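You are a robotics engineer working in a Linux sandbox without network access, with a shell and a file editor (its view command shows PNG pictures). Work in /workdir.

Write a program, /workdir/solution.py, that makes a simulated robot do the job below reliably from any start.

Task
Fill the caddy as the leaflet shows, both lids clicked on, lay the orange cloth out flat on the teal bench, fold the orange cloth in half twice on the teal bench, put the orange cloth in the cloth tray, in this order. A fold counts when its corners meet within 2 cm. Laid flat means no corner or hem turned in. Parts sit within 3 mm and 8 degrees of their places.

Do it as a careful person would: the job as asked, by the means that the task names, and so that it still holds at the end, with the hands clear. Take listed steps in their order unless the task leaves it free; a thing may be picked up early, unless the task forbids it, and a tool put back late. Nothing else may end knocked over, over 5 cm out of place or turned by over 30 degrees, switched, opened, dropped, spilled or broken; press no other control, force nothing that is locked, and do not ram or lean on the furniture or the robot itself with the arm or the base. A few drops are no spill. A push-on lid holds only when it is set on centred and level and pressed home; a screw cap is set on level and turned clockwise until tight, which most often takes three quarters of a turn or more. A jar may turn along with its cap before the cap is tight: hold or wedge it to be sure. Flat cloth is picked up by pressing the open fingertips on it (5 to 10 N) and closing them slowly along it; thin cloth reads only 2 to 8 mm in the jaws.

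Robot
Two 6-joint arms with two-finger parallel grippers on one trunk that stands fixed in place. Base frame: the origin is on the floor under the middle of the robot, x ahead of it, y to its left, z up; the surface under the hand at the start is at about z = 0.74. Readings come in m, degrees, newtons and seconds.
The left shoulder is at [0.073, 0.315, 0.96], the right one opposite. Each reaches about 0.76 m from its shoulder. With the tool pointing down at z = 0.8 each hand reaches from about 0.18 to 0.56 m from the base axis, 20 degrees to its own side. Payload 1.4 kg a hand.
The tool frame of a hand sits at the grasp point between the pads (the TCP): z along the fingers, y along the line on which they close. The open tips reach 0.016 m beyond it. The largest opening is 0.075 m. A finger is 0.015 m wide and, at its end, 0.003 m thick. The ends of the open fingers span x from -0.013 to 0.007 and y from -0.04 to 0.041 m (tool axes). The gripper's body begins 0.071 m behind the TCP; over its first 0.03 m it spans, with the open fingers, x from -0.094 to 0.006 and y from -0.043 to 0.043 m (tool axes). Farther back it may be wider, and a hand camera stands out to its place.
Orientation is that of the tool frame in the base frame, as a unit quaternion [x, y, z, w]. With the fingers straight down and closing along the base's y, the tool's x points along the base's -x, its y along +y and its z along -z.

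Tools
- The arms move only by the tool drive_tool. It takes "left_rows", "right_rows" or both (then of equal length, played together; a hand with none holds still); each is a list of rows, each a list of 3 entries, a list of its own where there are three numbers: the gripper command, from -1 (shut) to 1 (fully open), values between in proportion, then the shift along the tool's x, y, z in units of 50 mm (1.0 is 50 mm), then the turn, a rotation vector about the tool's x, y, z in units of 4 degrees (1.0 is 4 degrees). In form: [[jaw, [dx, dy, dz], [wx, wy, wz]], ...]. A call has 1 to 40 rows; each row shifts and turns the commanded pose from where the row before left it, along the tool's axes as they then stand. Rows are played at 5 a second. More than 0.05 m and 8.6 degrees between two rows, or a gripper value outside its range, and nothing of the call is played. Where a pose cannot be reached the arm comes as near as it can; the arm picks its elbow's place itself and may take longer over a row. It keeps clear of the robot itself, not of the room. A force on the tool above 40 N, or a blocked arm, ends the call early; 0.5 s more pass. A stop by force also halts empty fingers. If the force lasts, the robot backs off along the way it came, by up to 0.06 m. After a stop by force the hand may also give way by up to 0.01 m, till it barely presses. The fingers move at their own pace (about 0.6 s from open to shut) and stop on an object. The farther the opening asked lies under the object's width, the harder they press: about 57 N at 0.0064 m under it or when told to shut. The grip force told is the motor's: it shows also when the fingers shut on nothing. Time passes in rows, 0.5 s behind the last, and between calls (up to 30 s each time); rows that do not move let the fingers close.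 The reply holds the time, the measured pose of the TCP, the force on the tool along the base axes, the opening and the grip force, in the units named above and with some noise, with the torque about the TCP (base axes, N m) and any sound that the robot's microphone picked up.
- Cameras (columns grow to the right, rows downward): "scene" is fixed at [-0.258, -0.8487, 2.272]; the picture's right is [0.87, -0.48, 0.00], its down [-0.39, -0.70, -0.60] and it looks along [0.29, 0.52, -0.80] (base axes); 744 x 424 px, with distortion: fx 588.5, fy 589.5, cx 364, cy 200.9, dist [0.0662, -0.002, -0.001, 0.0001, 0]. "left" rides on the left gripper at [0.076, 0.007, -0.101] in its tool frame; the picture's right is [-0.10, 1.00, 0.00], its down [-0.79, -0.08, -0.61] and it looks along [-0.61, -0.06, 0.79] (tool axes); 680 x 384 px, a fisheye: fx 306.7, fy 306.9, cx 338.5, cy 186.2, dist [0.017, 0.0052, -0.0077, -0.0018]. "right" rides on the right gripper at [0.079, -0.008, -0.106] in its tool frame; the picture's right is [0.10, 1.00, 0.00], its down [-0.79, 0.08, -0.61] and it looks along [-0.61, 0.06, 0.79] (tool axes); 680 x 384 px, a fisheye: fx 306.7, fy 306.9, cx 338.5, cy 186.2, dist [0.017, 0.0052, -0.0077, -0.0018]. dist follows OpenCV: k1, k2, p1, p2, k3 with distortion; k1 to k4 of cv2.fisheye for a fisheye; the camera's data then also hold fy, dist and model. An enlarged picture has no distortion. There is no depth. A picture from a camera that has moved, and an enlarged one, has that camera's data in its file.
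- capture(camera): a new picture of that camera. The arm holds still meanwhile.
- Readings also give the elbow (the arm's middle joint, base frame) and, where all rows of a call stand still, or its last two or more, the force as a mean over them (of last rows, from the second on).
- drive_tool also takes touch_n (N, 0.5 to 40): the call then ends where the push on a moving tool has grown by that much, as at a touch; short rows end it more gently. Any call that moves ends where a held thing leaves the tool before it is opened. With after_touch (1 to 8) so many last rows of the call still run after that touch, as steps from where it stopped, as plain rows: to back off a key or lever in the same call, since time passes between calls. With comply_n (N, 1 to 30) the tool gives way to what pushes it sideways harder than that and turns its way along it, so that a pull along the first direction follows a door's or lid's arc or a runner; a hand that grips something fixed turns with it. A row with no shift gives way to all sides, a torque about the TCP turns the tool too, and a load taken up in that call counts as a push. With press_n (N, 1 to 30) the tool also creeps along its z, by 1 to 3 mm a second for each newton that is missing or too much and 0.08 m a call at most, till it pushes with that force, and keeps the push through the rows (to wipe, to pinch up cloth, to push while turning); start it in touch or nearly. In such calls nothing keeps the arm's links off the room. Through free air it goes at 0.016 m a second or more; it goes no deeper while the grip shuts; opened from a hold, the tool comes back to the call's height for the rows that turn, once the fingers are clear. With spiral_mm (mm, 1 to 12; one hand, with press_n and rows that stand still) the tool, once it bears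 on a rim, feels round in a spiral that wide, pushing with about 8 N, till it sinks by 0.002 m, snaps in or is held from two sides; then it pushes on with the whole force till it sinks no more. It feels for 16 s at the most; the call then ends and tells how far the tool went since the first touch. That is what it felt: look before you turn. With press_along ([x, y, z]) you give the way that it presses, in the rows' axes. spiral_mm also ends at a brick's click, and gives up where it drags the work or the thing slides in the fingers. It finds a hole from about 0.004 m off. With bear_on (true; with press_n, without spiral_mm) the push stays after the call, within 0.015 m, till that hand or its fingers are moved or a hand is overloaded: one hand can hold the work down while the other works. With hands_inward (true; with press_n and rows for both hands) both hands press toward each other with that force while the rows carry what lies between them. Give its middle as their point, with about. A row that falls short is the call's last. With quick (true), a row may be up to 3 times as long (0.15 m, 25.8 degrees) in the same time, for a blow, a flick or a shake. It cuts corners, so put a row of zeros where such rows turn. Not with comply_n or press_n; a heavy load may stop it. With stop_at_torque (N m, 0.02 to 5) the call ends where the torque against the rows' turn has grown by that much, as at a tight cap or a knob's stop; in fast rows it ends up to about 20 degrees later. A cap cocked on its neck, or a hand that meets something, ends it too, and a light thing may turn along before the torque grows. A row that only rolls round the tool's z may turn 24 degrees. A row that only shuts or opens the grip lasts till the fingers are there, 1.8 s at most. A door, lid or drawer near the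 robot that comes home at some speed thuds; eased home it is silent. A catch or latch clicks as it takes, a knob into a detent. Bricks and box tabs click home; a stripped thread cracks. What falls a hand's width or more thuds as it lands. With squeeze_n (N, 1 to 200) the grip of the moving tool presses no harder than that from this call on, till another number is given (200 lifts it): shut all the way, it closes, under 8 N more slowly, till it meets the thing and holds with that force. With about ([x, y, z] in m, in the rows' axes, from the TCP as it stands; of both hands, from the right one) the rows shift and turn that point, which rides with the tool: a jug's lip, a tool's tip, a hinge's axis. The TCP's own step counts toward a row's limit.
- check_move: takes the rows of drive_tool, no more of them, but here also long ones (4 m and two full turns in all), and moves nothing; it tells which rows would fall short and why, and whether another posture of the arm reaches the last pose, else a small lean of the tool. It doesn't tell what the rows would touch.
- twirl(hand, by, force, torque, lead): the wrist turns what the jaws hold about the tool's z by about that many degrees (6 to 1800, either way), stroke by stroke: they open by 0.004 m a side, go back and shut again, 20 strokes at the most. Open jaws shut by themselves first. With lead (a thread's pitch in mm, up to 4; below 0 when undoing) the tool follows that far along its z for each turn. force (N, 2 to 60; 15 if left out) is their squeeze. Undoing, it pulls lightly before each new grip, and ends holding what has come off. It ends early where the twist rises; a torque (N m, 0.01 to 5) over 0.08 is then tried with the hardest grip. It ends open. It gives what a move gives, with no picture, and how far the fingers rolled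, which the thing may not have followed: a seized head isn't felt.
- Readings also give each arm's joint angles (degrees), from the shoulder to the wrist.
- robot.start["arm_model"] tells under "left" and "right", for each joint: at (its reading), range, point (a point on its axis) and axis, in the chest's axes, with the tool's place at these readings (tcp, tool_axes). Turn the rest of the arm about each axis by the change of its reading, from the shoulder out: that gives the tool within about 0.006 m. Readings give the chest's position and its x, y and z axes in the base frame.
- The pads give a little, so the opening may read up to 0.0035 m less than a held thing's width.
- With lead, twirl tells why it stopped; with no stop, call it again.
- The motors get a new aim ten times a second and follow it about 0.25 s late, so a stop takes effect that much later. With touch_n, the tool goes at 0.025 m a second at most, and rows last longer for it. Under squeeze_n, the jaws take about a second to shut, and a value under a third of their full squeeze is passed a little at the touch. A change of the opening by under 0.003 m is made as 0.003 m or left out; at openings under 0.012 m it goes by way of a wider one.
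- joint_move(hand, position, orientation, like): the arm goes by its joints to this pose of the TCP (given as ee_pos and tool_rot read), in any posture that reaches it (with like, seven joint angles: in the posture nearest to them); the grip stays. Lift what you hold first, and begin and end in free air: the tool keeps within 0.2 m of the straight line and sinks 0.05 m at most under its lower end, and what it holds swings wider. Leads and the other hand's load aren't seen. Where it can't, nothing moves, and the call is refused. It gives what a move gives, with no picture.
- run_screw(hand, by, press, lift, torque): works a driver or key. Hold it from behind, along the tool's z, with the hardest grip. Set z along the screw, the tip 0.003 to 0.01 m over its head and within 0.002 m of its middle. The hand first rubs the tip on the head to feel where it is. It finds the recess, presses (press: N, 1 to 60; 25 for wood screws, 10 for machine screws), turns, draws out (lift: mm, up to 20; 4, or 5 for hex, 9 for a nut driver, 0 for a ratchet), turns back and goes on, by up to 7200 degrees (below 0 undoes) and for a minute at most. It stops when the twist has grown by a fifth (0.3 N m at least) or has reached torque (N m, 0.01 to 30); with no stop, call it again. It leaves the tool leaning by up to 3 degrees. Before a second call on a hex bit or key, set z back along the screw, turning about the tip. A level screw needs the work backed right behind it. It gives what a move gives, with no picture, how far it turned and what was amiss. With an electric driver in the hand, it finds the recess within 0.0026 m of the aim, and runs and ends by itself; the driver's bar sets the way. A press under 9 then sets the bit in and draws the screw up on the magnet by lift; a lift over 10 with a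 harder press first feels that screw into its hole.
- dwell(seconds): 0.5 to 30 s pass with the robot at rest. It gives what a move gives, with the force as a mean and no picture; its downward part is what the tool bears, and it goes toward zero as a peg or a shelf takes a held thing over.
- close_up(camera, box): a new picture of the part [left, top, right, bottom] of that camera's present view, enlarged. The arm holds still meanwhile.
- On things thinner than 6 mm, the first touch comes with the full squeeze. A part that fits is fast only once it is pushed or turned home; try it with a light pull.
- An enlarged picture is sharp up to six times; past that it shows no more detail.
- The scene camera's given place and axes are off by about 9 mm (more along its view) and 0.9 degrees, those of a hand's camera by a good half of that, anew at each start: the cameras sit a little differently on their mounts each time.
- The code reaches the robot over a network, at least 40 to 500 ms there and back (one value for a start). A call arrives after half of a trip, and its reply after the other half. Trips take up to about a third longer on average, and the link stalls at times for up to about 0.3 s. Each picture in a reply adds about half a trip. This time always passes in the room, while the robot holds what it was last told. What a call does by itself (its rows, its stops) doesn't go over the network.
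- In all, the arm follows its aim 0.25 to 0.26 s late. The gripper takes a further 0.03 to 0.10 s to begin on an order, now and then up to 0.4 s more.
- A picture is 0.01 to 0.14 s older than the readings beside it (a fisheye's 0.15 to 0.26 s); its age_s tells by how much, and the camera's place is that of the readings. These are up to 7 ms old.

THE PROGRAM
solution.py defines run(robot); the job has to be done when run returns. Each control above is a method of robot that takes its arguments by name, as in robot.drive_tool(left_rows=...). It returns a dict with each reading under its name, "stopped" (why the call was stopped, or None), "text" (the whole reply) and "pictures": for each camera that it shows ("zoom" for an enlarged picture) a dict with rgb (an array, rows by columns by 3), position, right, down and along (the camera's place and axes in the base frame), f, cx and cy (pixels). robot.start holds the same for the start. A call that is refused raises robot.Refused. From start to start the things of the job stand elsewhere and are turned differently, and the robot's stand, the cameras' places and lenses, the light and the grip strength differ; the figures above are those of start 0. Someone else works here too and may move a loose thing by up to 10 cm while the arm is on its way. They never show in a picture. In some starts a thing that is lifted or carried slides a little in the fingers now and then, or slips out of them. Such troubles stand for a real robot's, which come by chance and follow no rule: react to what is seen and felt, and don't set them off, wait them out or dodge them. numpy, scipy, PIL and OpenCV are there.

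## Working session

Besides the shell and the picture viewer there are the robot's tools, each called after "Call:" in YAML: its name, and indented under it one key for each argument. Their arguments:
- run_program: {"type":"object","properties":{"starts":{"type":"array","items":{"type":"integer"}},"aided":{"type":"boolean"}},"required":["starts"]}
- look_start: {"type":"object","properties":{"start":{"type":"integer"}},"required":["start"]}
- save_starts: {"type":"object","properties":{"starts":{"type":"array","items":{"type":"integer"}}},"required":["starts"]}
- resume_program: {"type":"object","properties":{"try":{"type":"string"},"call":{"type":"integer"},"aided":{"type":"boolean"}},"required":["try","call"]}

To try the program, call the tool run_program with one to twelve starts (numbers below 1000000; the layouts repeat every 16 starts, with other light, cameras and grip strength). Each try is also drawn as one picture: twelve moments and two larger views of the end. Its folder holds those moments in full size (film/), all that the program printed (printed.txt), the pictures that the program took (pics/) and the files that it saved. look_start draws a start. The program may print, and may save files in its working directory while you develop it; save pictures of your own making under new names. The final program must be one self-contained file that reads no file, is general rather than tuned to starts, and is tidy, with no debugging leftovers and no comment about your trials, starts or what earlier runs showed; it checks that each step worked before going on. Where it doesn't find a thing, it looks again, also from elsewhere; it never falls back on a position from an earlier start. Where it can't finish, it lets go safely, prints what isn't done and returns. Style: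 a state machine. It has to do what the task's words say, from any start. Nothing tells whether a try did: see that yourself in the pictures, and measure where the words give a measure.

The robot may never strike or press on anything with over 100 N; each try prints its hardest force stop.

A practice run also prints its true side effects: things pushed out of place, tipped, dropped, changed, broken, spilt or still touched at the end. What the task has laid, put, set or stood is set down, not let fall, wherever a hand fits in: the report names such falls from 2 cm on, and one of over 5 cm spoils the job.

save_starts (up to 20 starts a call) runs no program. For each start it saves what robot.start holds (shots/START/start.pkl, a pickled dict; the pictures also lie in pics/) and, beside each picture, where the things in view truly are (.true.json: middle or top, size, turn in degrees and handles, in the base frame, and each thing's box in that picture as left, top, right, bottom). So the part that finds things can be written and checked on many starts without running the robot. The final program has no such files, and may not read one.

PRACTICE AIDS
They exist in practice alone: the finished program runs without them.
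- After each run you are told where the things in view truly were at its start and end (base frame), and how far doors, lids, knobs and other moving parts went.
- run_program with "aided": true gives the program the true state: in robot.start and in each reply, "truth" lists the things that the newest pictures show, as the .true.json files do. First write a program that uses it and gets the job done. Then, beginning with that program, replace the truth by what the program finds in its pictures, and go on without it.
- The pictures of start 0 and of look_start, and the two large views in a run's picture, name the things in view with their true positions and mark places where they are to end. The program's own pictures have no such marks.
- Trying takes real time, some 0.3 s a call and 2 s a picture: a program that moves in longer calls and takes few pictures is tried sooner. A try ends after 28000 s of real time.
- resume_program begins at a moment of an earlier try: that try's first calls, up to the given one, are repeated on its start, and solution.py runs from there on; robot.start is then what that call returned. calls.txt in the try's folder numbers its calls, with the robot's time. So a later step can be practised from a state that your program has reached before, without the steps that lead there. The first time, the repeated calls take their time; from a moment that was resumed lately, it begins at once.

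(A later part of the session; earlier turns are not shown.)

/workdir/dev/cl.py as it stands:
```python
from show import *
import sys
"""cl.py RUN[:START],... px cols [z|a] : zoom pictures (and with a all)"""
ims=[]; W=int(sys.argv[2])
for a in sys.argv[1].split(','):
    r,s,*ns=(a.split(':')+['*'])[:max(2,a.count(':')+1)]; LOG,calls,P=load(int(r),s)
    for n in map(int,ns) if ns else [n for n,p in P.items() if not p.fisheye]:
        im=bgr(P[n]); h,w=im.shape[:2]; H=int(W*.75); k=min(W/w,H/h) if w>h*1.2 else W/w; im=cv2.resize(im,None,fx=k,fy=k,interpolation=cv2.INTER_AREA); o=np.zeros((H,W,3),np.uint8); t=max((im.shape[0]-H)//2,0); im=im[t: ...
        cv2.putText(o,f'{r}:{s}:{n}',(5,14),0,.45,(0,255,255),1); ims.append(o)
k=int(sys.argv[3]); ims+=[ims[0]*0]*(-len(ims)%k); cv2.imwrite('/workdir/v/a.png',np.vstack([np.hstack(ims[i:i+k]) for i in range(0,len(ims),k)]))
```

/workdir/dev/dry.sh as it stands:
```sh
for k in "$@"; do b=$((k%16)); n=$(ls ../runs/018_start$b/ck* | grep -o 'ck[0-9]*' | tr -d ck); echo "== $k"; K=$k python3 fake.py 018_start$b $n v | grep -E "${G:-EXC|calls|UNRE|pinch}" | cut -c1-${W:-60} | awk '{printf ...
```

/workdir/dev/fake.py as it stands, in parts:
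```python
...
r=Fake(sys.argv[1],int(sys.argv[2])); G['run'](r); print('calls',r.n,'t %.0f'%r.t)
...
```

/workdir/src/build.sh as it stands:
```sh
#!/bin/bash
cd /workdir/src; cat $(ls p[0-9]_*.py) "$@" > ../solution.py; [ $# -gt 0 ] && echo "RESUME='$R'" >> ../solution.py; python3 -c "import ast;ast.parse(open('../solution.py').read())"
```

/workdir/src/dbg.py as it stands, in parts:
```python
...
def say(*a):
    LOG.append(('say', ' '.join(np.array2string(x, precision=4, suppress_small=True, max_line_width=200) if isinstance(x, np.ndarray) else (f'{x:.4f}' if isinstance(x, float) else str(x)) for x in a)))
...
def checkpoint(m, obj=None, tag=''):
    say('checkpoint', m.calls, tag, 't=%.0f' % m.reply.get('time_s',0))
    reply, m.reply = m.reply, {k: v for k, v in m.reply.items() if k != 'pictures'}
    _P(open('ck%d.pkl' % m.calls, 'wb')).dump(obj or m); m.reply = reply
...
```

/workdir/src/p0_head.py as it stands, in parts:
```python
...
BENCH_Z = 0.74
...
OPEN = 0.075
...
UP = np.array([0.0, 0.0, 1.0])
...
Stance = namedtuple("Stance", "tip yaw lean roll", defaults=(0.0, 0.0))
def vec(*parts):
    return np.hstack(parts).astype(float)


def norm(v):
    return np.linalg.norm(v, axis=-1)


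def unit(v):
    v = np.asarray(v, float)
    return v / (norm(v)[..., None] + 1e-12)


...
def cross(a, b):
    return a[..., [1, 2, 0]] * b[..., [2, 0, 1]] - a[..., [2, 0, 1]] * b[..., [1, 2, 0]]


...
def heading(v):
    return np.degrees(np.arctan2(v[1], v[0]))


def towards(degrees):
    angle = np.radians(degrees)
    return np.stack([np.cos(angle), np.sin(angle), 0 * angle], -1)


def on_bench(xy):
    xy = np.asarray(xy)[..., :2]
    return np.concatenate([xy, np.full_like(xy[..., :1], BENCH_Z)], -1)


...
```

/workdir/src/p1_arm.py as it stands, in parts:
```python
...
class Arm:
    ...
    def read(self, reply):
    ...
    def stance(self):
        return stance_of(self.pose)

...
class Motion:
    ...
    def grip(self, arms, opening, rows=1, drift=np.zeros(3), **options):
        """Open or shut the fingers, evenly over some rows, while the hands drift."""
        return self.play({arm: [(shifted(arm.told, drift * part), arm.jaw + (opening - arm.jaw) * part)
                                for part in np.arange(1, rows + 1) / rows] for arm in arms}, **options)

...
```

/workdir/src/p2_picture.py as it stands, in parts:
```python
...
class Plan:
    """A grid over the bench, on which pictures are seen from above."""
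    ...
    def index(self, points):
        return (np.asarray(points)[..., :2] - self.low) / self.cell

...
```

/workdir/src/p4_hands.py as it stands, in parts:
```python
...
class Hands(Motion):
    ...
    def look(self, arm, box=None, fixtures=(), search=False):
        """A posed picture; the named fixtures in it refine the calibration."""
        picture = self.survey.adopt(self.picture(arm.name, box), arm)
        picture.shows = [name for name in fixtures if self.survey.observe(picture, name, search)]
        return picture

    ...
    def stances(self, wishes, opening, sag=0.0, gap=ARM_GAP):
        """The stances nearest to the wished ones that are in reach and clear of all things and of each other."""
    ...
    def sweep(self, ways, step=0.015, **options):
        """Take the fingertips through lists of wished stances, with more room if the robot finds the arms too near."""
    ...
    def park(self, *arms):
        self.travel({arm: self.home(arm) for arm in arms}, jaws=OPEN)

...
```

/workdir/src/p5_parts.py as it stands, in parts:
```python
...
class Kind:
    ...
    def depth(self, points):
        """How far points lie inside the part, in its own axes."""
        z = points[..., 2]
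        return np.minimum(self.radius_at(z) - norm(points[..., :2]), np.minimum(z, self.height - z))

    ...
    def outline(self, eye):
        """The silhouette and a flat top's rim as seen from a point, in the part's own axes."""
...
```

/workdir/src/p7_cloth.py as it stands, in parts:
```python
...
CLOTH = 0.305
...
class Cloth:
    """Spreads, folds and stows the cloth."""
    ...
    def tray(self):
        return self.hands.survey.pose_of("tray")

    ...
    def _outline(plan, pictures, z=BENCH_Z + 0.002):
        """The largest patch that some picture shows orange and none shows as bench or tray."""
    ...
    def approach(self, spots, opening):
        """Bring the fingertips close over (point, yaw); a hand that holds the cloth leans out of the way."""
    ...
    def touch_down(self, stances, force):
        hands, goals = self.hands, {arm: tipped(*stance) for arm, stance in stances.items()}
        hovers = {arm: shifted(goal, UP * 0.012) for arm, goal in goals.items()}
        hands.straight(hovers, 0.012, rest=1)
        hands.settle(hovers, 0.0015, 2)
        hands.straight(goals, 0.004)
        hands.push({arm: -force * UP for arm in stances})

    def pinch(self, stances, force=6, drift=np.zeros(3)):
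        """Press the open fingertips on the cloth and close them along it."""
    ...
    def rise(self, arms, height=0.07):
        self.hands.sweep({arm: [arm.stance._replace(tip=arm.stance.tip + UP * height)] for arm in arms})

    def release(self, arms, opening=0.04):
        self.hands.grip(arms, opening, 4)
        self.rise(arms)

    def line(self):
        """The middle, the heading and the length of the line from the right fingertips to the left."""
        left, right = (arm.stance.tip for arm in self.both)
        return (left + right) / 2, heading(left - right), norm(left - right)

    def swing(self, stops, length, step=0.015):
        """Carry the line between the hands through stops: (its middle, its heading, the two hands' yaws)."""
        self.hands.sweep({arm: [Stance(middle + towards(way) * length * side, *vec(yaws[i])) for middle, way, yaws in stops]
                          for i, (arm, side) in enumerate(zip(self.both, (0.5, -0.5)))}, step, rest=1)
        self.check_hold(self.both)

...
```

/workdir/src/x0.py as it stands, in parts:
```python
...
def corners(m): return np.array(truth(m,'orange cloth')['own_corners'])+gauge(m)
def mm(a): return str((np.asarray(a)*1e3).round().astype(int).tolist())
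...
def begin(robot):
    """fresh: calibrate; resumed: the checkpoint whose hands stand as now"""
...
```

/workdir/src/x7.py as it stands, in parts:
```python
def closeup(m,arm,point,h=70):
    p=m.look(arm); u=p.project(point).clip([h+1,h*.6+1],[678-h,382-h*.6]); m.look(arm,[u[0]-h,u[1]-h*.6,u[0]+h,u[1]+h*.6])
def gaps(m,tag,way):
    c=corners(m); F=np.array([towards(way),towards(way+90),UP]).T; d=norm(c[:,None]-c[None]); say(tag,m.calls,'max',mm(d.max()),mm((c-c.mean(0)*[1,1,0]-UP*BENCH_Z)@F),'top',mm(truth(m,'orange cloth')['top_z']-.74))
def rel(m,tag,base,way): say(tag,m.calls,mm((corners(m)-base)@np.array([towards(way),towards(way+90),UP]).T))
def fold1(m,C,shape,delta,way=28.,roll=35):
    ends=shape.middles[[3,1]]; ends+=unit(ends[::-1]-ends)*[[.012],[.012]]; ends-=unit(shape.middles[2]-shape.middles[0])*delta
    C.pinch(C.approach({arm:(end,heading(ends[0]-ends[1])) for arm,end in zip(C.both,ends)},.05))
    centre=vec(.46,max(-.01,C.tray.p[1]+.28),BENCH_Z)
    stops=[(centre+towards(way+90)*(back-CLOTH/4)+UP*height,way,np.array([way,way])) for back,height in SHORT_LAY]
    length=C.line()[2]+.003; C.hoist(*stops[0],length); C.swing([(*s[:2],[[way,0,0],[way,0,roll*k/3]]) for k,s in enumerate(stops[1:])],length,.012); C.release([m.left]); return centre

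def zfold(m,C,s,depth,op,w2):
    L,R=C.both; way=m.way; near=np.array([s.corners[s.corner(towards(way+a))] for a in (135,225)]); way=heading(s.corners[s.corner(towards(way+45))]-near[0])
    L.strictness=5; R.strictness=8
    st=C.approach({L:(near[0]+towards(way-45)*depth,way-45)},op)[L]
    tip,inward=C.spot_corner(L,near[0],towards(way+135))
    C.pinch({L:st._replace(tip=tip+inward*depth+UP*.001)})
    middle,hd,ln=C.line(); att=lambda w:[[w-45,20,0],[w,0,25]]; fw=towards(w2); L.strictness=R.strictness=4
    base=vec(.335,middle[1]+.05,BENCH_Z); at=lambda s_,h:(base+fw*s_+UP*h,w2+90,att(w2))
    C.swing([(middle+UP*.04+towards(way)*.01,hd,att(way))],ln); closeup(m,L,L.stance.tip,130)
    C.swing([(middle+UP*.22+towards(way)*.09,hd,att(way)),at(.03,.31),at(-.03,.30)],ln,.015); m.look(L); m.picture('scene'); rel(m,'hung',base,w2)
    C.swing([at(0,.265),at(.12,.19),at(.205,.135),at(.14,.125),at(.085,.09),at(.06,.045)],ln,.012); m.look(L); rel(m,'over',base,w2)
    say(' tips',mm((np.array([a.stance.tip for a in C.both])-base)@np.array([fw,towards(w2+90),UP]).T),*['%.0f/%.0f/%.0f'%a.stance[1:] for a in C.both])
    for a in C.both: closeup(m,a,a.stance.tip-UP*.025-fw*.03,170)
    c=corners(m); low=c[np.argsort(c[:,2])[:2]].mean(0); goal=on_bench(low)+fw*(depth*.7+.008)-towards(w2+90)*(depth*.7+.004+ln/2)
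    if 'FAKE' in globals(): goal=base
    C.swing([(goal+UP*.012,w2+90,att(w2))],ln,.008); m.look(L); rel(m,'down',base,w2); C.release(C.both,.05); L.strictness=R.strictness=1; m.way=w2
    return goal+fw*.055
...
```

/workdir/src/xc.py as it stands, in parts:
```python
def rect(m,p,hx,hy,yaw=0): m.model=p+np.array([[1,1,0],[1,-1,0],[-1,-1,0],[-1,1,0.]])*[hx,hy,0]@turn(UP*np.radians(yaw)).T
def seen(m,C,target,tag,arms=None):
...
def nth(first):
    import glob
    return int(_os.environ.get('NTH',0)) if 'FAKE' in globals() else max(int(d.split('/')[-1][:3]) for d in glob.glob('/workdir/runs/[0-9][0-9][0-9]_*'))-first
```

View /workdir/v/a.png

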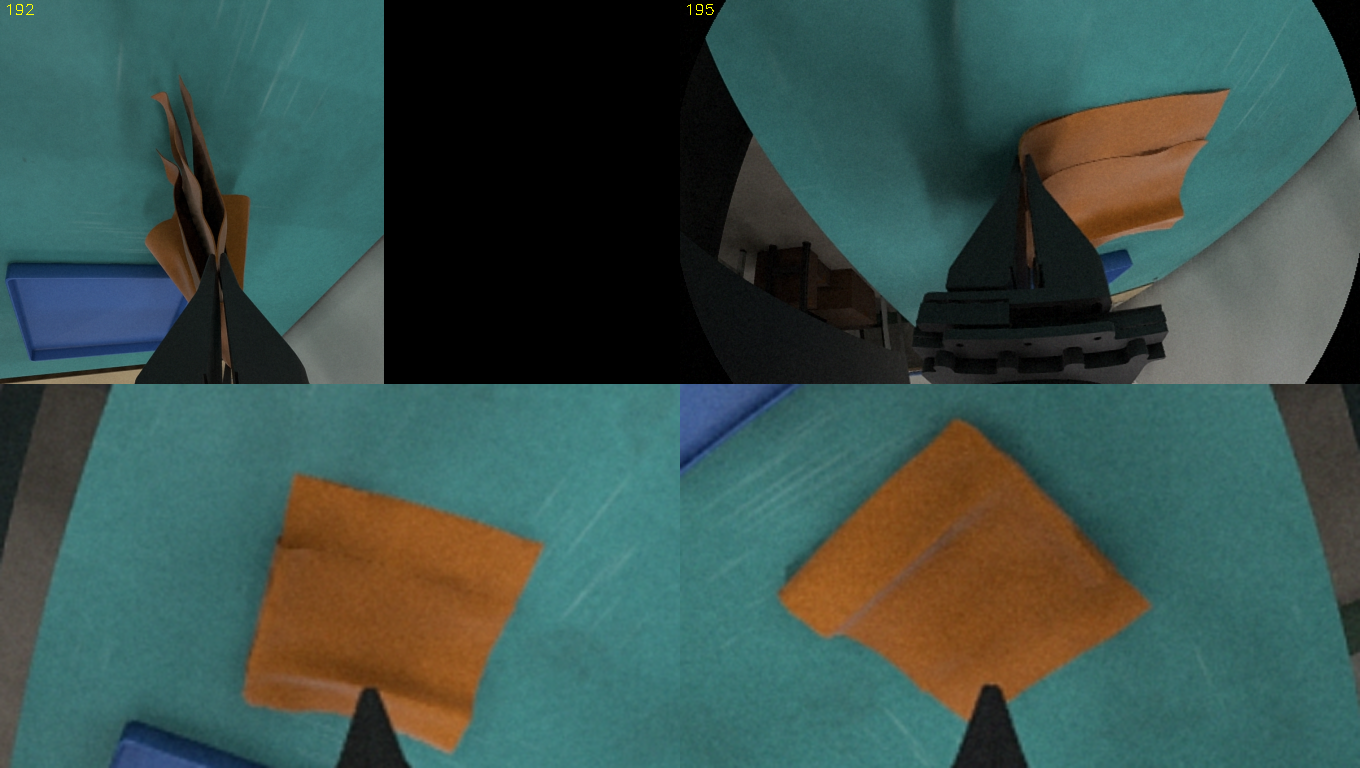

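```bash
cd /workdir/src; cp x7.py old7c.txt; python3 - <<'EOF'
s=open('x7.py').read()
a=s.index('def zfold(')
s=s[:a]+'''def fold2(m,C,s,shove,inside):
    L,R=C.both; side=int(np.argmax(s.middles@towards(m.way+90))); a,b=s.corners[side],s.corners[(side+1)%4]; out=cross(unit(b-a),UP); way=heading(out)-90; along=towards(way); F=np.array([along,out]).T
    mid=(s.middles[(side+1)%4]+s.middles[(side+3)%4])/2; near=s.outline[np.abs((s.outline-mid)@along)<.02]; depth=(near-mid)@out
    edge,crease=mid+out*depth[depth>0].mean(),mid+out*depth[depth<0].mean(); rel(m,'start w%d'%(norm(edge-crease)*1e3),edge,way)
    L.strictness=R.strictness=8
    st=C.approach({L:(edge-out*.008,way-90),R:(crease+out*(.01+shove),way+90)},.05)
    if shove:
        C.pinch({L:st[L]}); r=st[R]._replace(tip=crease+out*.01+UP*.001); C.touch_down({R:r},2.5)
        m.sweep({R:[r._replace(tip=r.tip+out*shove)]},.006,press=2.5,rest=1); say(' shoved',mm((R.stance.tip-r.tip)@F)); C.rise([R],.03); rel(m,' shoved',edge,way); crease=crease+out*shove/2
        m.sweep({R:[r._replace(tip=crease+out*inside+UP*.03)]},.008); closeup(m,R,crease,160); C.pinch({R:r._replace(tip=crease+out*inside+UP*.001)})
    else: C.pinch({L:st[L],R:st[R]._replace(tip=crease+out*inside+UP*.001)})
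    say(' L',mm((L.stance.tip-edge)@F),'R',mm((R.stance.tip-crease)@F)); rel(m,' pinched',edge,way)
    middle,hd,ln=C.line(); centre=vec(.41,middle[1],BENCH_Z); w2=way*.5; leans=[a.stance.lean for a in C.both]; att=lambda w,t:[[w-90,leans[0],t],[w+90,leans[1],-t]]; ln+=.003
    C.swing([(middle+UP*.06,hd,att(hd-90,0)),(middle+UP*.19,hd,att(hd-90,12))],ln,.012); closeup(m,L,L.stance.tip-UP*.03,150); gaps(m,'hung',way)
    C.swing([(centre+towards(w2)*(back-CLOTH/4)+UP*h,w2+90,att(w2,t)) for back,h,t in ((.2,.18,10),(.18,.145,10),(.13,.11,10),(.035,.03,5),(0,.015,0))],ln,.012); m.look(L); gaps(m,'laid',w2)
    C.release(C.both); m.way=w2; L.strictness=R.strictness=1; return centre
def work(robot):
    m=begin(robot); C=Cloth(m); k=nth(87)
    if 'FAKE' in globals(): m.maps={}; m.way=28.; rect(m,vec(.43,-.01,.74),.152,.076,28); m.strip=seen(m,C,C.site,'x'); m.truth={'orange cloth':{'own_corners':m.model,'top_z':0},'cleaning caddy':{'centre':[0,0]},'cloth tray':{'centre':[0,0]}}
    c=fold2(m,C,m.strip,*[(0,.003),(.024,.003)][k])
    rect(m,c,.076,.076,m.way); m.packet=seen(m,C,c,'fold2'); gaps(m,'free',m.way); checkpoint(m,tag='packet')
'''
open('x7.py','w').write(s)
EOF
R=078_start0/ck145 ./build.sh dbg.py x0.py xc.py x7.py; cd ../dev; for k in 0 1; do XY=.49,.1 NTH=$k G="EXC|UNR|calls|pinch |drop|tips" W=170 bash dry.sh 0; done
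```

```text
== 0
calls 29 t 51 |   pinch 44 l -61/28/-1 w2.0 [-15, 14, -18] r 118/16/2 w2.0 [-10, -6, -18] |   drop 50 l -76/28/0 w2.0 [316, 53, 755] r 104/16/-0 w2.0 [356, -106, 755] | 
== 0
calls 42 t 66 |   pinch 44 l -61/28/-1 w2.0 [-15, 14, -18] |   pinch 57 r 118/32/2 w2.0 [-8, -5, -18] held -61/28/-1 |   drop 63 l -76/28/0 w2.0 [318, 53, 755] r 104/32/-0 w2.0 [355, -95, 755] | 
```

Call:
resume_program:
  try: "078_start0"
  call: 145
  aided: true

```text
start 0: the program ran to its end; ended at 358 s after 23 calls; force stops 0; side effects: none; picture: runs/087_start0/film.png
truly, at the start (base frame, m): blue pump dispenser middle [0.301, 0.291, 0.777], turned 115.0 degrees; white swab tube middle [0.367, 0.352, 0.779], turned 116.0 degrees; yellow cleaner dropper middle [0.385, 0.423, 0.785], turned -160.0 degrees; red dust blower middle [0.371, 0.285, 0.79], turned 88.0 degrees; steel dispenser lid middle [0.235, 0.328, 0.747], turned -95.0 degrees; green tube lid middle [0.36, 0.19, 0.747], turned -172.0 degrees; orange cloth middle [0.378, -0.047, 0.756], its own corners [[0.403, -0.012, 0.741], [0.451, -0.062, 0.741], [0.28, -0.117, 0.741], [0.263, 0.033, 0.743]], 31% lying open; teal bench top [0.49, 0.1, 0.74], turned -90.0 degrees; cloth tray top [0.385, -0.3, 0.744], turned -90.0 degrees; cleaning caddy middle [0.485, 0.36, 0.753], turned -90.0 degrees; cloth tray middle [0.385, -0.3, 0.752], turned -90.0 degrees
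truly, at the end (base frame, m): blue pump dispenser middle [0.301, 0.291, 0.777], turned 115.0 degrees; white swab tube middle [0.367, 0.352, 0.779], turned 116.0 degrees; yellow cleaner dropper middle [0.385, 0.423, 0.785], turned -160.0 degrees; red dust blower middle [0.371, 0.285, 0.79], turned 88.0 degrees; steel dispenser lid middle [0.235, 0.328, 0.747], turned -95.0 degrees; green tube lid middle [0.371, 0.206, 0.747], turned -107.0 degrees; orange cloth middle [0.391, -0.036, 0.745], its own corners [[0.453, 0.064, 0.744], [0.456, 0.057, 0.741], [0.454, 0.019, 0.741], [0.464, 0.03, 0.747]], 28% lying open; teal bench top [0.49, 0.1, 0.74], turned -90.0 degrees; cloth tray top [0.385, -0.3, 0.744], turned -90.0 degrees; cloth tray middle [0.385, -0.3, 0.752], turned -90.0 degrees; cleaning caddy middle [0.485, 0.36, 0.753], turned -90.0 degrees
```

Call:
resume_program:
  try: "078_start0"
  call: 145
  aided: true

```text
start 0: the program ran to its end; ended at 384 s after 40 calls; force stops 0; side effects: none; picture: runs/088_start0/film.png
truly, at the start (base frame, m): blue pump dispenser middle [0.301, 0.291, 0.777], turned 115.0 degrees; white swab tube middle [0.367, 0.352, 0.779], turned 116.0 degrees; yellow cleaner dropper middle [0.385, 0.423, 0.785], turned -160.0 degrees; red dust blower middle [0.371, 0.285, 0.79], turned 88.0 degrees; steel dispenser lid middle [0.235, 0.328, 0.747], turned -95.0 degrees; green tube lid middle [0.36, 0.19, 0.747], turned -172.0 degrees; orange cloth middle [0.378, -0.047, 0.756], its own corners [[0.403, -0.012, 0.741], [0.451, -0.062, 0.741], [0.28, -0.117, 0.741], [0.263, 0.033, 0.743]], 31% lying open; teal bench top [0.49, 0.1, 0.74], turned -90.0 degrees; cloth tray top [0.385, -0.3,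 0.744], turned -90.0 degrees; cleaning caddy middle [0.485, 0.36, 0.753], turned -90.0 degrees; cloth tray middle [0.385, -0.3, 0.752], turned -90.0 degrees
truly, at the end (base frame, m): blue pump dispenser middle [0.301, 0.291, 0.777], turned 115.0 degrees; white swab tube middle [0.367, 0.352, 0.779], turned 116.0 degrees; yellow cleaner dropper middle [0.385, 0.423, 0.785], turned -160.0 degrees; red dust blower middle [0.371, 0.285, 0.79], turned 88.0 degrees; steel dispenser lid middle [0.235, 0.328, 0.747], turned -95.0 degrees; green tube lid middle [0.371, 0.206, 0.747], turned -107.0 degrees; orange cloth middle [0.394, -0.028, 0.744], its own corners [[0.456, 0.075, 0.741], [0.456, 0.06, 0.741], [0.451, 0.035, 0.741], [0.466, 0.044, 0.746]], 29% lying open; teal bench top [0.49, 0.1, 0.74], turned -90.0 degrees; cloth tray top [0.385, -0.3, 0.744], turned -90.0 degrees; cloth tray middle [0.385, -0.3, 0.752], turned -90.0 degrees; cleaning caddy middle [0.485, 0.36, 0.753], turned -90.0 degrees
```

```bash
cd /workdir; cat runs/08[78]_start0/say.txt; for r in 087 088; do ls runs/${r}_start0/pics | grep png | tr '\n' ' '; echo; done
```

```text
start w158 145 [[157, -4, 1], [-154, -6, 10], [-156, -29, 9], [154, -24, 5]]
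  pinch 153 l -66/24/-0 w2.0 [-2, -2, 0] r 114/24/-0 w2.0 [-1, 0, -2]
 L [-3, -9] R [-1, 3]
 pinched 153 [[137, 3, 1], [-137, -11, 10], [-138, -41, 11], [141, -30, 5]]
hung 156 max 48 [[10, 21, 46], [-10, 15, 51], [-17, -18, 53], [18, -18, 49]] top 208
laid 159 max 45 [[1, 22, 3], [3, 15, 1], [-7, -22, 1], [4, -14, 7]] top 37
  drop 159 l -78/24/0 w2.0 [320, 39, 754] r 102/23/0 w2.0 [351, -109, 756]
fold2 168 open 0.28 top 27 A0.27 U0.739 len [167, 147, 172, 153] span [116, 102, 112, 108] gaps [38, 45]
free 168 max 45 [[1, 22, 4], [2, 14, 1], [-8, -22, 1], [4, -14, 7]] top 27
checkpoint 168 packet t=0
start w158 145 [[157, -4, 1], [-154, -6, 10], [-156, -29, 9], [154, -24, 5]]
  pinch 152 l -66/29/-0 w2.2 [1, -2, 0]
 shoved [1, 17]
 shoved 159 [[134, 13, 1], [-134, 3, 10], [-144, -22, 9], [146, -15, 4]]
  pinch 170 r 114/32/-1 w1.7 [3, 2, -1] held -66/29/-0
 L [0, -12] R [3, 4]
 pinched 170 [[137, 6, 1], [-135, -3, 10], [-143, -31, 10], [147, -27, 5]]
hung 173 max 45 [[12, 19, 46], [-15, 6, 50], [-16, -15, 48], [19, -10, 48]] top 203
laid 176 max 40 [[4, 21, 1], [0, 7, 1], [-10, -17, 1], [6, -11, 7]] top 33
  drop 176 l -78/29/0 w2.0 [321, 39, 754] r 102/32/-1 w1.7 [351, -94, 758]
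fold2 185 open 0.29 top 25 A0.28 U0.730 len [165, 155, 178, 151] span [112, 109, 115, 111] gaps [33, 40]
free 185 max 40 [[3, 21, 1], [0, 7, 1], [-10, -17, 1], [7, -11, 6]] top 25
checkpoint 185 packet t=0
179_right.png 190_left.png 191_zoom.png 195_left.png 200_left.png 201_right.png 203_left.png 204_right.png 
179_right.png 196_right.png 197_zoom.png 209_left.png 210_zoom.png 213_left.png 219_left.png 220_right.png 222_left.png 223_right.png 
```

```bash
cd /workdir/src; cp x7.py old7d.txt; python3 - <<'EOF'
s=open('x7.py').read()
s=s.replace("C.swing([(*s[:2],[[way,0,0],[way,0,roll*k/3]]) for k,s in enumerate(stops[1:])],length,.012); C.release([m.left]); return centre","C.swing(stops[1:],length,.012); C.release(C.both); return centre").replace("centre=vec(.46,max(-.01,C.tray.p[1]+.28),BENCH_Z)","centre=vec(.43,max(-.01,C.tray.p[1]+.27),BENCH_Z)")
a=s.index('def fold2(')
s=s[:a]+'''def fold2(m,C,s,inside,lifts,back,op):
    L,R=C.both; side=int(np.argmax(s.middles@towards(m.way+90))); a,b=s.corners[side],s.corners[(side+1)%4]; out=cross(unit(b-a),UP); way=heading(out)-90; along=towards(way); F=np.array([along,out]).T
    mid=(s.middles[(side+1)%4]+s.middles[(side+3)%4])/2; near=s.outline[np.abs((s.outline-mid)@along)<.02]; depth=(near-mid)@out
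    edge,crease=mid+out*depth[depth>0].mean(),mid+out*depth[depth<0].mean(); rel(m,'start w%d'%(norm(edge-crease)*1e3),edge,way)
    L.strictness=R.strictness=8
    st=C.approach({L:(edge-out*.012,way-90),R:(crease+out*inside,way+90)},OPEN)
    C.pinch({R:st[R]}); r=R.stance; m.sweep({L:[Stance(edge+out*.07+UP*.02,way-90,35)]}); closeup(m,L,edge,150); rel(m,' pinched',edge,way)
    for h in lifts:
        m.sweep({R:[r._replace(tip=r.tip+UP*h+out*back*h)]},.008,rest=1); closeup(m,L,edge+UP*.01,150); rel(m,' lifted %d'%(h*1e3),edge,way)
    m.look(L); checkpoint(m,tag='lifted')
def work(robot):
    m=begin(robot); C=Cloth(m); k=nth(89)
    if 'FAKE' in globals(): m.maps={}; m.way=28.; rect(m,vec(.43,-.01,.74),.152,.076,28); m.strip=seen(m,C,C.site,'x'); m.truth={'orange cloth':{'own_corners':m.model,'top_z':0},'cleaning caddy':{'centre':[0,0]},'cloth tray':{'centre':[0,0]}}
    if not hasattr(m,'strip'): m.way=25.; c=fold1(m,C,m.flat,.004,m.way); m.strip=seen(m,C,c,'fold1'); checkpoint(m,tag='strip')
    c=fold2(m,C,m.strip,0.,(.03,.06,.09,.12),.15,OPEN)
'''
open('x7.py','w').write(s)
EOF
R=069_start0/ck124 ./build.sh dbg.py x0.py xc.py x7.py; cd ../dev; for k in 0; do XY=.49,.1 NTH=$k G="EXC|UNR|calls|pinch |drop|tips" W=170 bash dry.sh 0; done
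```

```text
== 0
calls 29 t 32 |   pinch 43 r 118/24/2 w2.0 [-10, -5, -18] | 
```

Call:
resume_program:
  try: "069_start0"
  call: 124
  aided: true

```text
start 0: the program ran to its end; ended at 340 s after 46 calls; force stops 0; side effects: wiping cloth is still touched; picture: runs/089_start0/film.png
truly, at the start (base frame, m): blue pump dispenser middle [0.301, 0.291, 0.777], turned 115.0 degrees; white swab tube middle [0.367, 0.352, 0.779], turned 116.0 degrees; yellow cleaner dropper middle [0.385, 0.423, 0.785], turned -160.0 degrees; red dust blower middle [0.371, 0.285, 0.79], turned 88.0 degrees; steel dispenser lid middle [0.235, 0.328, 0.747], turned -95.0 degrees; green tube lid middle [0.36, 0.19, 0.747], turned -172.0 degrees; orange cloth middle [0.378, -0.047, 0.756], its own corners [[0.403, -0.012, 0.741], [0.451, -0.062, 0.741], [0.28, -0.117, 0.741], [0.263, 0.033, 0.743]], 31% lying open; teal bench top [0.49, 0.1, 0.74], turned -90.0 degrees; cloth tray top [0.385, -0.3, 0.744], turned -90.0 degrees; cleaning caddy middle [0.485, 0.36, 0.753], turned -90.0 degrees; cloth tray middle [0.385, -0.3, 0.752], turned -90.0 degrees
truly, at the end (base frame, m): blue pump dispenser middle [0.301, 0.291, 0.777], turned 115.0 degrees; white swab tube middle [0.367, 0.352, 0.779], turned 116.0 degrees; yellow cleaner dropper middle [0.385, 0.423, 0.785], turned -160.0 degrees; red dust blower middle [0.371, 0.285, 0.79], turned 88.0 degrees; steel dispenser lid middle [0.235, 0.328, 0.747], turned -95.0 degrees; green tube lid middle [0.374, 0.209, 0.747], turned -102.0 degrees; orange cloth middle [0.442, -0.044, 0.795], its own corners [[0.538, 0.017, 0.741], [0.338, -0.058, 0.743], [0.334, -0.051, 0.744], [0.519, 0.03, 0.741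]], 22% lying open; teal bench top [0.49, 0.1, 0.74], turned -90.0 degrees; cloth tray top [0.385, -0.3, 0.744], turned -90.0 degrees; cloth tray middle [0.385, -0.3, 0.752], turned -90.0 degrees; cleaning caddy middle [0.485, 0.36, 0.753], turned -90.0 degrees; leaflet middle [0.657, 0.419, 0.873], turned -84.0 degrees
```

```bash
cd /workdir; cat runs/089_start0/say.txt; cd dev; python3 cl.py 89 460 3
```

```text
  pinch 134 l 91/-0/-1 w1.9 [5, -1, 1] r 91/-0/-1 w1.9 [1, 0, -1]
  drop 136 l 7/39/0 w1.9 [583, -21, 749] r 25/5/0 w1.9 [335, -137, 751]
fold1 145 open 0.49 top 31 A0.50 U0.532 len [151, 312, 146, 309] span [165, 178, 176, 172] gaps [18, 19]
checkpoint 145 strip t=0
start w149 145 [[160, -20, 1], [-152, -11, 9], [-149, 6, 9], [159, -1, 2]]
  pinch 154 r 113/24/2 w3.1 [-9, -4, -2]
 pinched 157 [[153, -35, 1], [-149, -25, 9], [-146, -19, 9], [152, -20, 2]]
 lifted 30 160 [[151, -39, 1], [-145, -33, 10], [-143, -26, 10], [148, -24, 1]]
 lifted 60 163 [[146, -48, 1], [-141, -39, 9], [-139, -33, 8], [140, -32, 1]]
 lifted 90 166 [[133, -62, 1], [-128, -50, 7], [-128, -42, 10], [122, -44, 1]]
 lifted 120 169 [[108, -79, 1], [-105, -66, 2], [-106, -58, 4], [96, -59, 1]]
checkpoint 170 lifted t=0
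```

View /workdir/v/a.png

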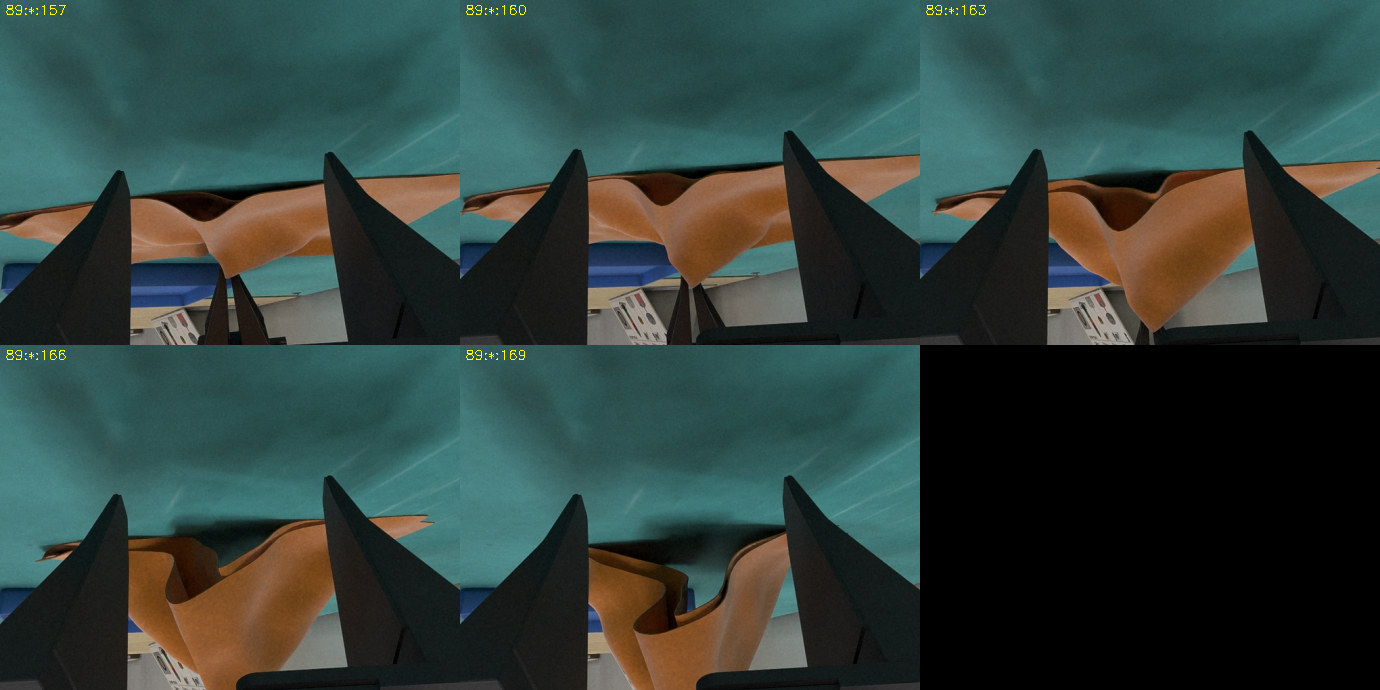

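```bash
cd /workdir/src; python3 - <<'EOF'
s=open('x7.py').read()
a=s.index('def fold2(')
s=s[:a]+'''def fold2(m,C,s,inside,h,op,deep=.012):
    L,R=C.both; side=int(np.argmax(s.middles@towards(m.way+90))); a,b=s.corners[side],s.corners[(side+1)%4]; out=cross(unit(b-a),UP); way=heading(out)-90; along=towards(way); F=np.array([along,out]).T
    mid=(s.middles[(side+1)%4]+s.middles[(side+3)%4])/2; near=s.outline[np.abs((s.outline-mid)@along)<.02]; depth=(near-mid)@out
    edge,crease=mid+out*depth[depth>0].mean(),mid+out*depth[depth<0].mean(); rel(m,'start w%d'%(norm(edge-crease)*1e3),edge,way)
    L.strictness=R.strictness=8
    st=C.approach({L:(edge-out*.012,way-90),R:(crease+out*inside,way+90)},.05)
    C.pinch({R:st[R]}); r=R.stance; m.grip([L],0.); m.sweep({L:[Stance(edge+UP*.07,way-90,20)],R:[r._replace(tip=r.tip+UP*h+out*.2*h,roll=0)]},.008,rest=1)
    if 'FAKE' in globals(): nose=edge-out*.035
    else:
        p=m.look(L); o=(on_bench(C._outline(Plan(edge[:2]-.2,edge[:2]+.2,.001),[p]))-edge)@F; ends=np.array([o[np.argmax(o@[k,1])] for k in (-1,1)]); a0=ends[:,0].mean()
        hem=np.array([o[np.abs(o[:,0]-a0-k*.05)<.006,1].max() for k in (-1,1)]); nose=edge+along*a0+out*hem.mean(); say(' ends',mm(ends),'hem',mm(hem)); rel(m,' lifted',edge,way)
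    m.grip([L],op); l=m.stances({L:Stance(nose-out*deep+UP*.001,way-90,15)},op)[L]; C.touch_down({L:l},3); closeup(m,L,nose,150); C.pinch({L:l})
    say(' L',mm((L.stance.tip-edge)@F),'R',mm((R.stance.tip-edge)@F),'len',mm(C.line()[2])); rel(m,' pinched',edge,way)
    middle,hd,ln=C.line(); centre=vec(.41,middle[1],BENCH_Z); w2=way*.5; leans=[a.stance.lean for a in C.both]; att=lambda w,t:[[w-90,leans[0],t],[w+90,leans[1],-t]]; ln=max(ln,.132); middle=on_bench(middle)
    C.swing([(middle+UP*(h+.02),hd,att(hd-90,0)),(middle+UP*.19,hd,att(hd-90,12))],ln,.012); closeup(m,L,L.stance.tip-UP*.03,150); gaps(m,'hung',way)
    C.swing([(centre+towards(w2)*(back-CLOTH/4)+UP*h,w2+90,att(w2,t)) for back,h,t in ((.2,.18,10),(.18,.145,10),(.13,.11,10),(.035,.03,5),(0,.015,0))],ln,.012); m.look(L); gaps(m,'laid',w2)
    C.release(C.both); m.way=w2; L.strictness=R.strictness=1; return centre
def work(robot):
    m=begin(robot); C=Cloth(m); k=nth(90)
    if 'FAKE' in globals(): m.maps={}; m.way=28.; rect(m,vec(.43,-.01,.74),.152,.076,28); m.strip=seen(m,C,C.site,'x'); m.truth={'orange cloth':{'own_corners':m.model,'top_z':0},'cleaning caddy':{'centre':[0,0]},'cloth tray':{'centre':[0,0]}}
    if not hasattr(m,'strip'): m.way=25.; c=fold1(m,C,m.flat,.004,m.way); m.strip=seen(m,C,c,'fold1'); checkpoint(m,tag='strip')
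    c=fold2(m,C,m.strip,0.,*[(.07,.07),(.095,.075)][k])
    rect(m,c,.076,.076,m.way); m.packet=seen(m,C,c,'fold2'); gaps(m,'free',m.way); checkpoint(m,tag='packet')
'''
open('x7.py','w').write(s)
EOF
R=089_start0/ck145 ./build.sh dbg.py x0.py xc.py x7.py; cd ../dev; for k in 0 1; do XY=.49,.1 NTH=$k G="EXC|UNR|calls|pinch |drop|tips" W=170 bash dry.sh 0; done
```

```text
== 0
calls 42 t 70 |   pinch 43 r 118/24/2 w2.0 [-10, -5, -18] |   pinch 57 l -62/34/-2 w2.0 [-21, 15, -23] held 118/28/-0 |   drop 63 l -76/34/-0 w2.0 [319, 29, 755] r 104/28/-0 w2.0 [353, -104, 755] | 
== 0
calls 42 t 70 |   pinch 43 r 118/24/2 w2.0 [-10, -5, -18] |   pinch 57 l -62/31/-2 w2.0 [-19, 14, -21] held 118/28/-0 |   drop 63 l -76/31/-0 w2.0 [318, 35, 755] r 104/28/-0 w2.0 [354, -106, 755] | 
```

Call:
resume_program:
  try: "089_start0"
  call: 145
  aided: true

```text
start 0: the program ran to its end; ended at 403 s after 46 calls; force stops 0; side effects: none; picture: runs/090_start0/film.png
truly, at the start (base frame, m): blue pump dispenser middle [0.301, 0.291, 0.777], turned 115.0 degrees; white swab tube middle [0.367, 0.352, 0.779], turned 116.0 degrees; yellow cleaner dropper middle [0.385, 0.423, 0.785], turned -160.0 degrees; red dust blower middle [0.371, 0.285, 0.79], turned 88.0 degrees; steel dispenser lid middle [0.235, 0.328, 0.747], turned -95.0 degrees; green tube lid middle [0.36, 0.19, 0.747], turned -172.0 degrees; orange cloth middle [0.378, -0.047, 0.756], its own corners [[0.403, -0.012, 0.741], [0.451, -0.062, 0.741], [0.28, -0.117, 0.741], [0.263, 0.033, 0.743]], 31% lying open; teal bench top [0.49, 0.1, 0.74], turned -90.0 degrees; cloth tray top [0.385, -0.3, 0.744], turned -90.0 degrees; cleaning caddy middle [0.485, 0.36, 0.753], turned -90.0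 degrees; cloth tray middle [0.385, -0.3, 0.752], turned -90.0 degrees
truly, at the end (base frame, m): blue pump dispenser middle [0.301, 0.291, 0.777], turned 115.0 degrees; white swab tube middle [0.367, 0.352, 0.779], turned 116.0 degrees; yellow cleaner dropper middle [0.385, 0.423, 0.785], turned -160.0 degrees; red dust blower middle [0.371, 0.285, 0.79], turned 88.0 degrees; steel dispenser lid middle [0.235, 0.328, 0.747], turned -95.0 degrees; green tube lid middle [0.374, 0.209, 0.747], turned -102.0 degrees; orange cloth middle [0.408, -0.056, 0.751], its own corners [[0.484, -0.03, 0.741], [0.491, -0.133, 0.741], [0.423, 0.058, 0.741], [0.445, 0.027, 0.745]], 34% lying open; teal bench top [0.49, 0.1, 0.74], turned -90.0 degrees; cloth tray top [0.385, -0.3, 0.744], turned -90.0 degrees; cloth tray middle [0.385, -0.3, 0.752], turned -90.0 degrees; cleaning caddy middle [0.485, 0.36, 0.753], turned -90.0 degrees
```

Call:
resume_program:
  try: "089_start0"
  call: 145
  aided: true

```text
start 0: the program ran to its end; ended at 386 s after 40 calls; force stops 0; side effects: none; picture: runs/091_start0/film.png
truly, at the start (base frame, m): blue pump dispenser middle [0.301, 0.291, 0.777], turned 115.0 degrees; white swab tube middle [0.367, 0.352, 0.779], turned 116.0 degrees; yellow cleaner dropper middle [0.385, 0.423, 0.785], turned -160.0 degrees; red dust blower middle [0.371, 0.285, 0.79], turned 88.0 degrees; steel dispenser lid middle [0.235, 0.328, 0.747], turned -95.0 degrees; green tube lid middle [0.36, 0.19, 0.747], turned -172.0 degrees; orange cloth middle [0.378, -0.047, 0.756], its own corners [[0.403, -0.012, 0.741], [0.451, -0.062, 0.741], [0.28, -0.117, 0.741], [0.263, 0.033, 0.743]], 31% lying open; teal bench top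 [0.49, 0.1, 0.74], turned -90.0 degrees; cloth tray top [0.385, -0.3, 0.744], turned -90.0 degrees; cleaning caddy middle [0.485, 0.36, 0.753], turned -90.0 degrees; cloth tray middle [0.385, -0.3, 0.752], turned -90.0 degrees
truly, at the end (base frame, m): blue pump dispenser middle [0.301, 0.291, 0.777], turned 115.0 degrees; white swab tube middle [0.367, 0.352, 0.779], turned 116.0 degrees; yellow cleaner dropper middle [0.385, 0.423, 0.785], turned -160.0 degrees; red dust blower middle [0.371, 0.285, 0.79], turned 88.0 degrees; steel dispenser lid middle [0.235, 0.328, 0.747], turned -95.0 degrees; green tube lid middle [0.374, 0.209, 0.747], turned -102.0 degrees; orange cloth middle [0.355, -0.021, 0.753], its own corners [[0.418, 0.077, 0.741], [0.406, 0.005, 0.754], [0.372, 0.042, 0.742], [0.41, 0.06, 0.743]], 25% lying open; teal bench top [0.49, 0.1, 0.74], turned -90.0 degrees; cloth tray top [0.385, -0.3, 0.744], turned -90.0 degrees; cloth tray middle [0.385, -0.3, 0.752], turned -90.0 degrees; cleaning caddy middle [0.485, 0.36, 0.753], turned -90.0 degrees
```

```bash
cd /workdir; cat runs/09[01]_start0/say.txt; cd dev; python3 cl.py 90,91 350 4
```

```text
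start w149 145 [[160, -20, 1], [-152, -11, 9], [-149, 6, 9], [159, -1, 2]]
  pinch 154 r 114/24/0 w2.4 [-3, -3, -2]
 ends [[-138, -39], [150, -17]] hem [-6, -4]
 lifted 157 [[157, -27, 1], [-141, -46, 11], [-136, -37, 10], [155, -21, 2]]
  pinch 175 l -66/24/1 w2.2 [3, -2, 17] held 114/28/-1
 L [8, -20] R [1, -138] len 130
 pinched 175 [[148, -24, 1], [-132, -45, 12], [-114, -25, 10], [133, -10, 3]]
hung 179 max 167 [[38, -26, 1], [-10, -83, 8], [-24, 67, 78], [-4, 42, 59]] top 218
laid 182 max 203 [[20, -16, 1], [6, -117, 1], [-21, 84, 1], [-6, 49, 5]] top 45
  drop 182 l -78/25/1 w2.2 [325, 22, 755] r 102/28/0 w2.4 [348, -102, 759]
fold2 191 open 0.34 top 36 A0.34 U0.673 len [135, 281, 303, 150] span [142, 89, 132, 114] gaps [167, 203]
free 191 max 203 [[21, -15, 1], [6, -117, 1], [-21, 84, 1], [-6, 49, 5]] top 36
checkpoint 191 packet t=0
start w149 145 [[160, -20, 1], [-152, -11, 9], [-149, 6, 9], [159, -1, 2]]
  pinch 153 r 114/24/0 w2.9 [-1, 0, -2]
 ends [[-128, -51], [133, -24]] hem [-15, -9]
 lifted 156 [[145, -38, 1], [-131, -58, 12], [-118, -54, 10], [137, -27, 2]]
  pinch 170 l -66/26/1 w8.2 [5, 0, 0] held 114/32/-0
 L [7, -26] R [1, -131] len 141
 pinched 170 [[123, -24, 1], [-95, -41, 11], [-80, -42, 12], [106, -13, 3]]
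hung 173 max 66 [[19, 14, 66], [-18, -11, 84], [-25, 8, 114], [24, -11, 93]] top 254
laid 176 max 73 [[24, 27, 1], [-4, -39, 14], [-30, 3, 1], [10, 9, 5]] top 81
  drop 176 l -78/28/0 w7.7 [324, 20, 754] r 104/37/-1 w1.9 [350, -88, 767]
fold2 185 open 0.25 top 52 A0.24 U0.768 len [144, 175, 140, 152] span [88, 106, 106, 106] gaps [58, 74]
free 185 max 74 [[23, 27, 1], [-4, -41, 14], [-30, 2, 2], [11, 12, 3]] top 52
checkpoint 185 packet t=0
```

View /workdir/v/a.png

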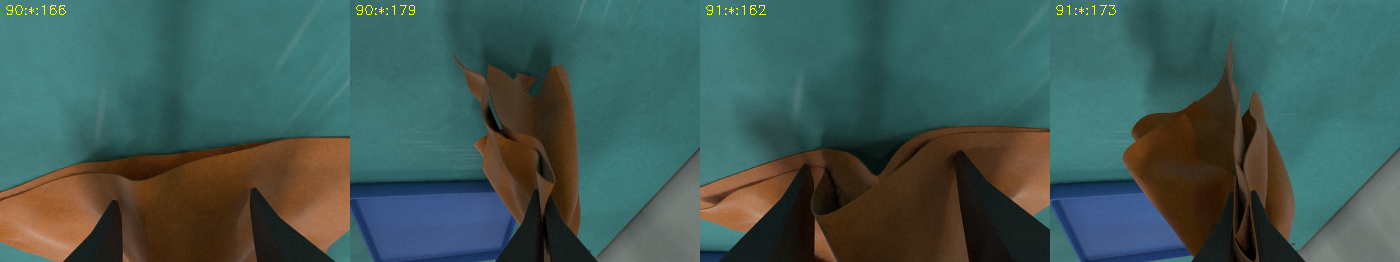

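```bash
cd /workdir/src; cp x7.py old7e.txt; python3 - <<'EOF'
s=open('x7.py').read()
a=s.index('def fold2(')
s=s[:a]+'''def jog(m,C,s,press,shift):
    L,R=C.both; side=int(np.argmax(s.middles@towards(m.way+90))); a,b=s.corners[side],s.corners[(side+1)%4]; out=cross(unit(b-a),UP); way=heading(out)-90; along=towards(way); F=np.array([along,out,UP]).T
    edge=s.middles[side]+along*shift; rel(m,'start',edge,way); L.strictness=8; m.park(R)
    st=C.approach({L:(edge+out*.022,way-90)},OPEN)[L]; st=st._replace(lean=-4.,tip=on_bench(st.tip)); C.touch_down({L:st},press); closeup(m,L,edge,170)
    for d in (.012,.024,.036):
        m.sweep({L:[st._replace(tip=on_bench(edge-out*d))]},.004,press=press,rest=1); closeup(m,L,edge-out*d,170); rel(m,' pushed %s %.0f/%.0f/%.0f'%(mm((L.stance.tip-edge)@F),*L.stance[1:]),edge,way)
    m.sweep({L:[st._replace(tip=edge+UP*.004),st._replace(tip=edge+UP*.06)]},.008); L.strictness=1
    return s.centre-out*.015
def work(robot):
    m=begin(robot); C=Cloth(m); k=nth(92)
    if 'FAKE' in globals(): m.maps={}; m.way=14.; rect(m,vec(.39,-.03,.74),.076,.085,14); m.packet=seen(m,C,C.site,'x'); m.truth={'orange cloth':{'own_corners':m.model,'top_z':0},'cleaning caddy':{'centre':[0,0]},'cloth tray':{'centre':[0,0]}}
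    c=jog(m,C,m.packet,1.5,0.)
    rect(m,c,.076,.076,m.way); m.packet=seen(m,C,c,'fold2'); gaps(m,'free',m.way); checkpoint(m,tag='packet')
'''
open('x7.py','w').write(s)
EOF
R=087_start0/ck168 ./build.sh dbg.py x0.py xc.py x7.py; cd ../dev; for k in 0; do XY=.49,.1 NTH=$k G="EXC|UNR|calls|pinch |drop|pushed" W=70 bash dry.sh 0; done
```

```text
== 0
calls 31 t 37 |  pushed [-1, -11, -4] -76/-0/-0 47 [[17, -71, 1], [51, -131, 1], [-128 |  pushed [-1, -23, -4] -76/-0/-0 50 [[17, -71, 1], [51, -131, 1], [-128 |  pushed [-1, -35, -4] -76/-0/-0 53 [[17, -71, 1], [51, -131, 1], [-128 | 
```

Call:
resume_program:
  try: "087_start0"
  call: 168
  aided: true

```text
start 0: the program ran to its end; ended at 397 s after 25 calls; force stops 0; side effects: none; picture: runs/092_start0/film.png
truly, at the start (base frame, m): blue pump dispenser middle [0.301, 0.291, 0.777], turned 115.0 degrees; white swab tube middle [0.367, 0.352, 0.779], turned 116.0 degrees; yellow cleaner dropper middle [0.385, 0.423, 0.785], turned -160.0 degrees; red dust blower middle [0.371, 0.285, 0.79], turned 88.0 degrees; steel dispenser lid middle [0.235, 0.328, 0.747], turned -95.0 degrees; green tube lid middle [0.36, 0.19, 0.747], turned -172.0 degrees; orange cloth middle [0.378, -0.047, 0.756], its own corners [[0.403, -0.012, 0.741], [0.451, -0.062, 0.741], [0.28, -0.117, 0.741], [0.263, 0.033, 0.743]], 31% lying open; teal bench top [0.49, 0.1, 0.74], turned -90.0 degrees; cloth tray top [0.385, -0.3, 0.744], turned -90.0 degrees; cleaning caddy middle [0.485, 0.36, 0.753], turned -90.0 degrees; cloth tray middle [0.385, -0.3, 0.752], turned -90.0 degrees
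truly, at the end (base frame, m): blue pump dispenser middle [0.301, 0.291, 0.777], turned 115.0 degrees; white swab tube middle [0.367, 0.352, 0.779], turned 116.0 degrees; yellow cleaner dropper middle [0.385, 0.423, 0.785], turned -160.0 degrees; red dust blower middle [0.371, 0.285, 0.79], turned 88.0 degrees; steel dispenser lid middle [0.235, 0.328, 0.747], turned -95.0 degrees; green tube lid middle [0.371, 0.206, 0.747], turned -107.0 degrees; orange cloth middle [0.391, -0.037, 0.745], its own corners [[0.452, 0.062, 0.743], [0.454, 0.054, 0.741], [0.453, 0.019, 0.741], [0.462, 0.03, 0.747]], 28% lying open; teal bench top [0.49, 0.1, 0.74], turned -90.0 degrees; cloth tray top [0.385, -0.3, 0.744], turned -90.0 degrees; cloth tray middle [0.385, -0.3, 0.752], turned -90.0 degrees; cleaning caddy middle [0.485, 0.36, 0.753], turned -90.0 degrees
```

```bash
cd /workdir; cat runs/092_start0/say.txt; cd dev; python3 cl.py 92 350 4
```

```text
start 168 [[72, 0, 4], [74, -7, 1], [67, -45, 1], [79, -35, 7]]
 pushed [-4, 10, 1] -81/-5/-1 179 [[72, 0, 4], [74, -7, 1], [67, -45, 1], [79, -35, 7]]
 pushed [-4, -2, 1] -80/-5/-1 182 [[72, -3, 4], [73, -9, 1], [67, -45, 1], [79, -36, 7]]
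 pushed [-4, -15, 1] -82/-5/-1 185 [[68, -12, 8], [70, -18, 1], [66, -49, 1], [75, -38, 15]]
fold2 193 open 0.28 top 27 A0.27 U0.744 len [167, 150, 162, 154] span [113, 100, 112, 107] gaps [35, 43]
free 193 max 43 [[1, 21, 3], [1, 13, 1], [-7, -21, 1], [4, -12, 7]] top 27
checkpoint 193 packet t=0
```

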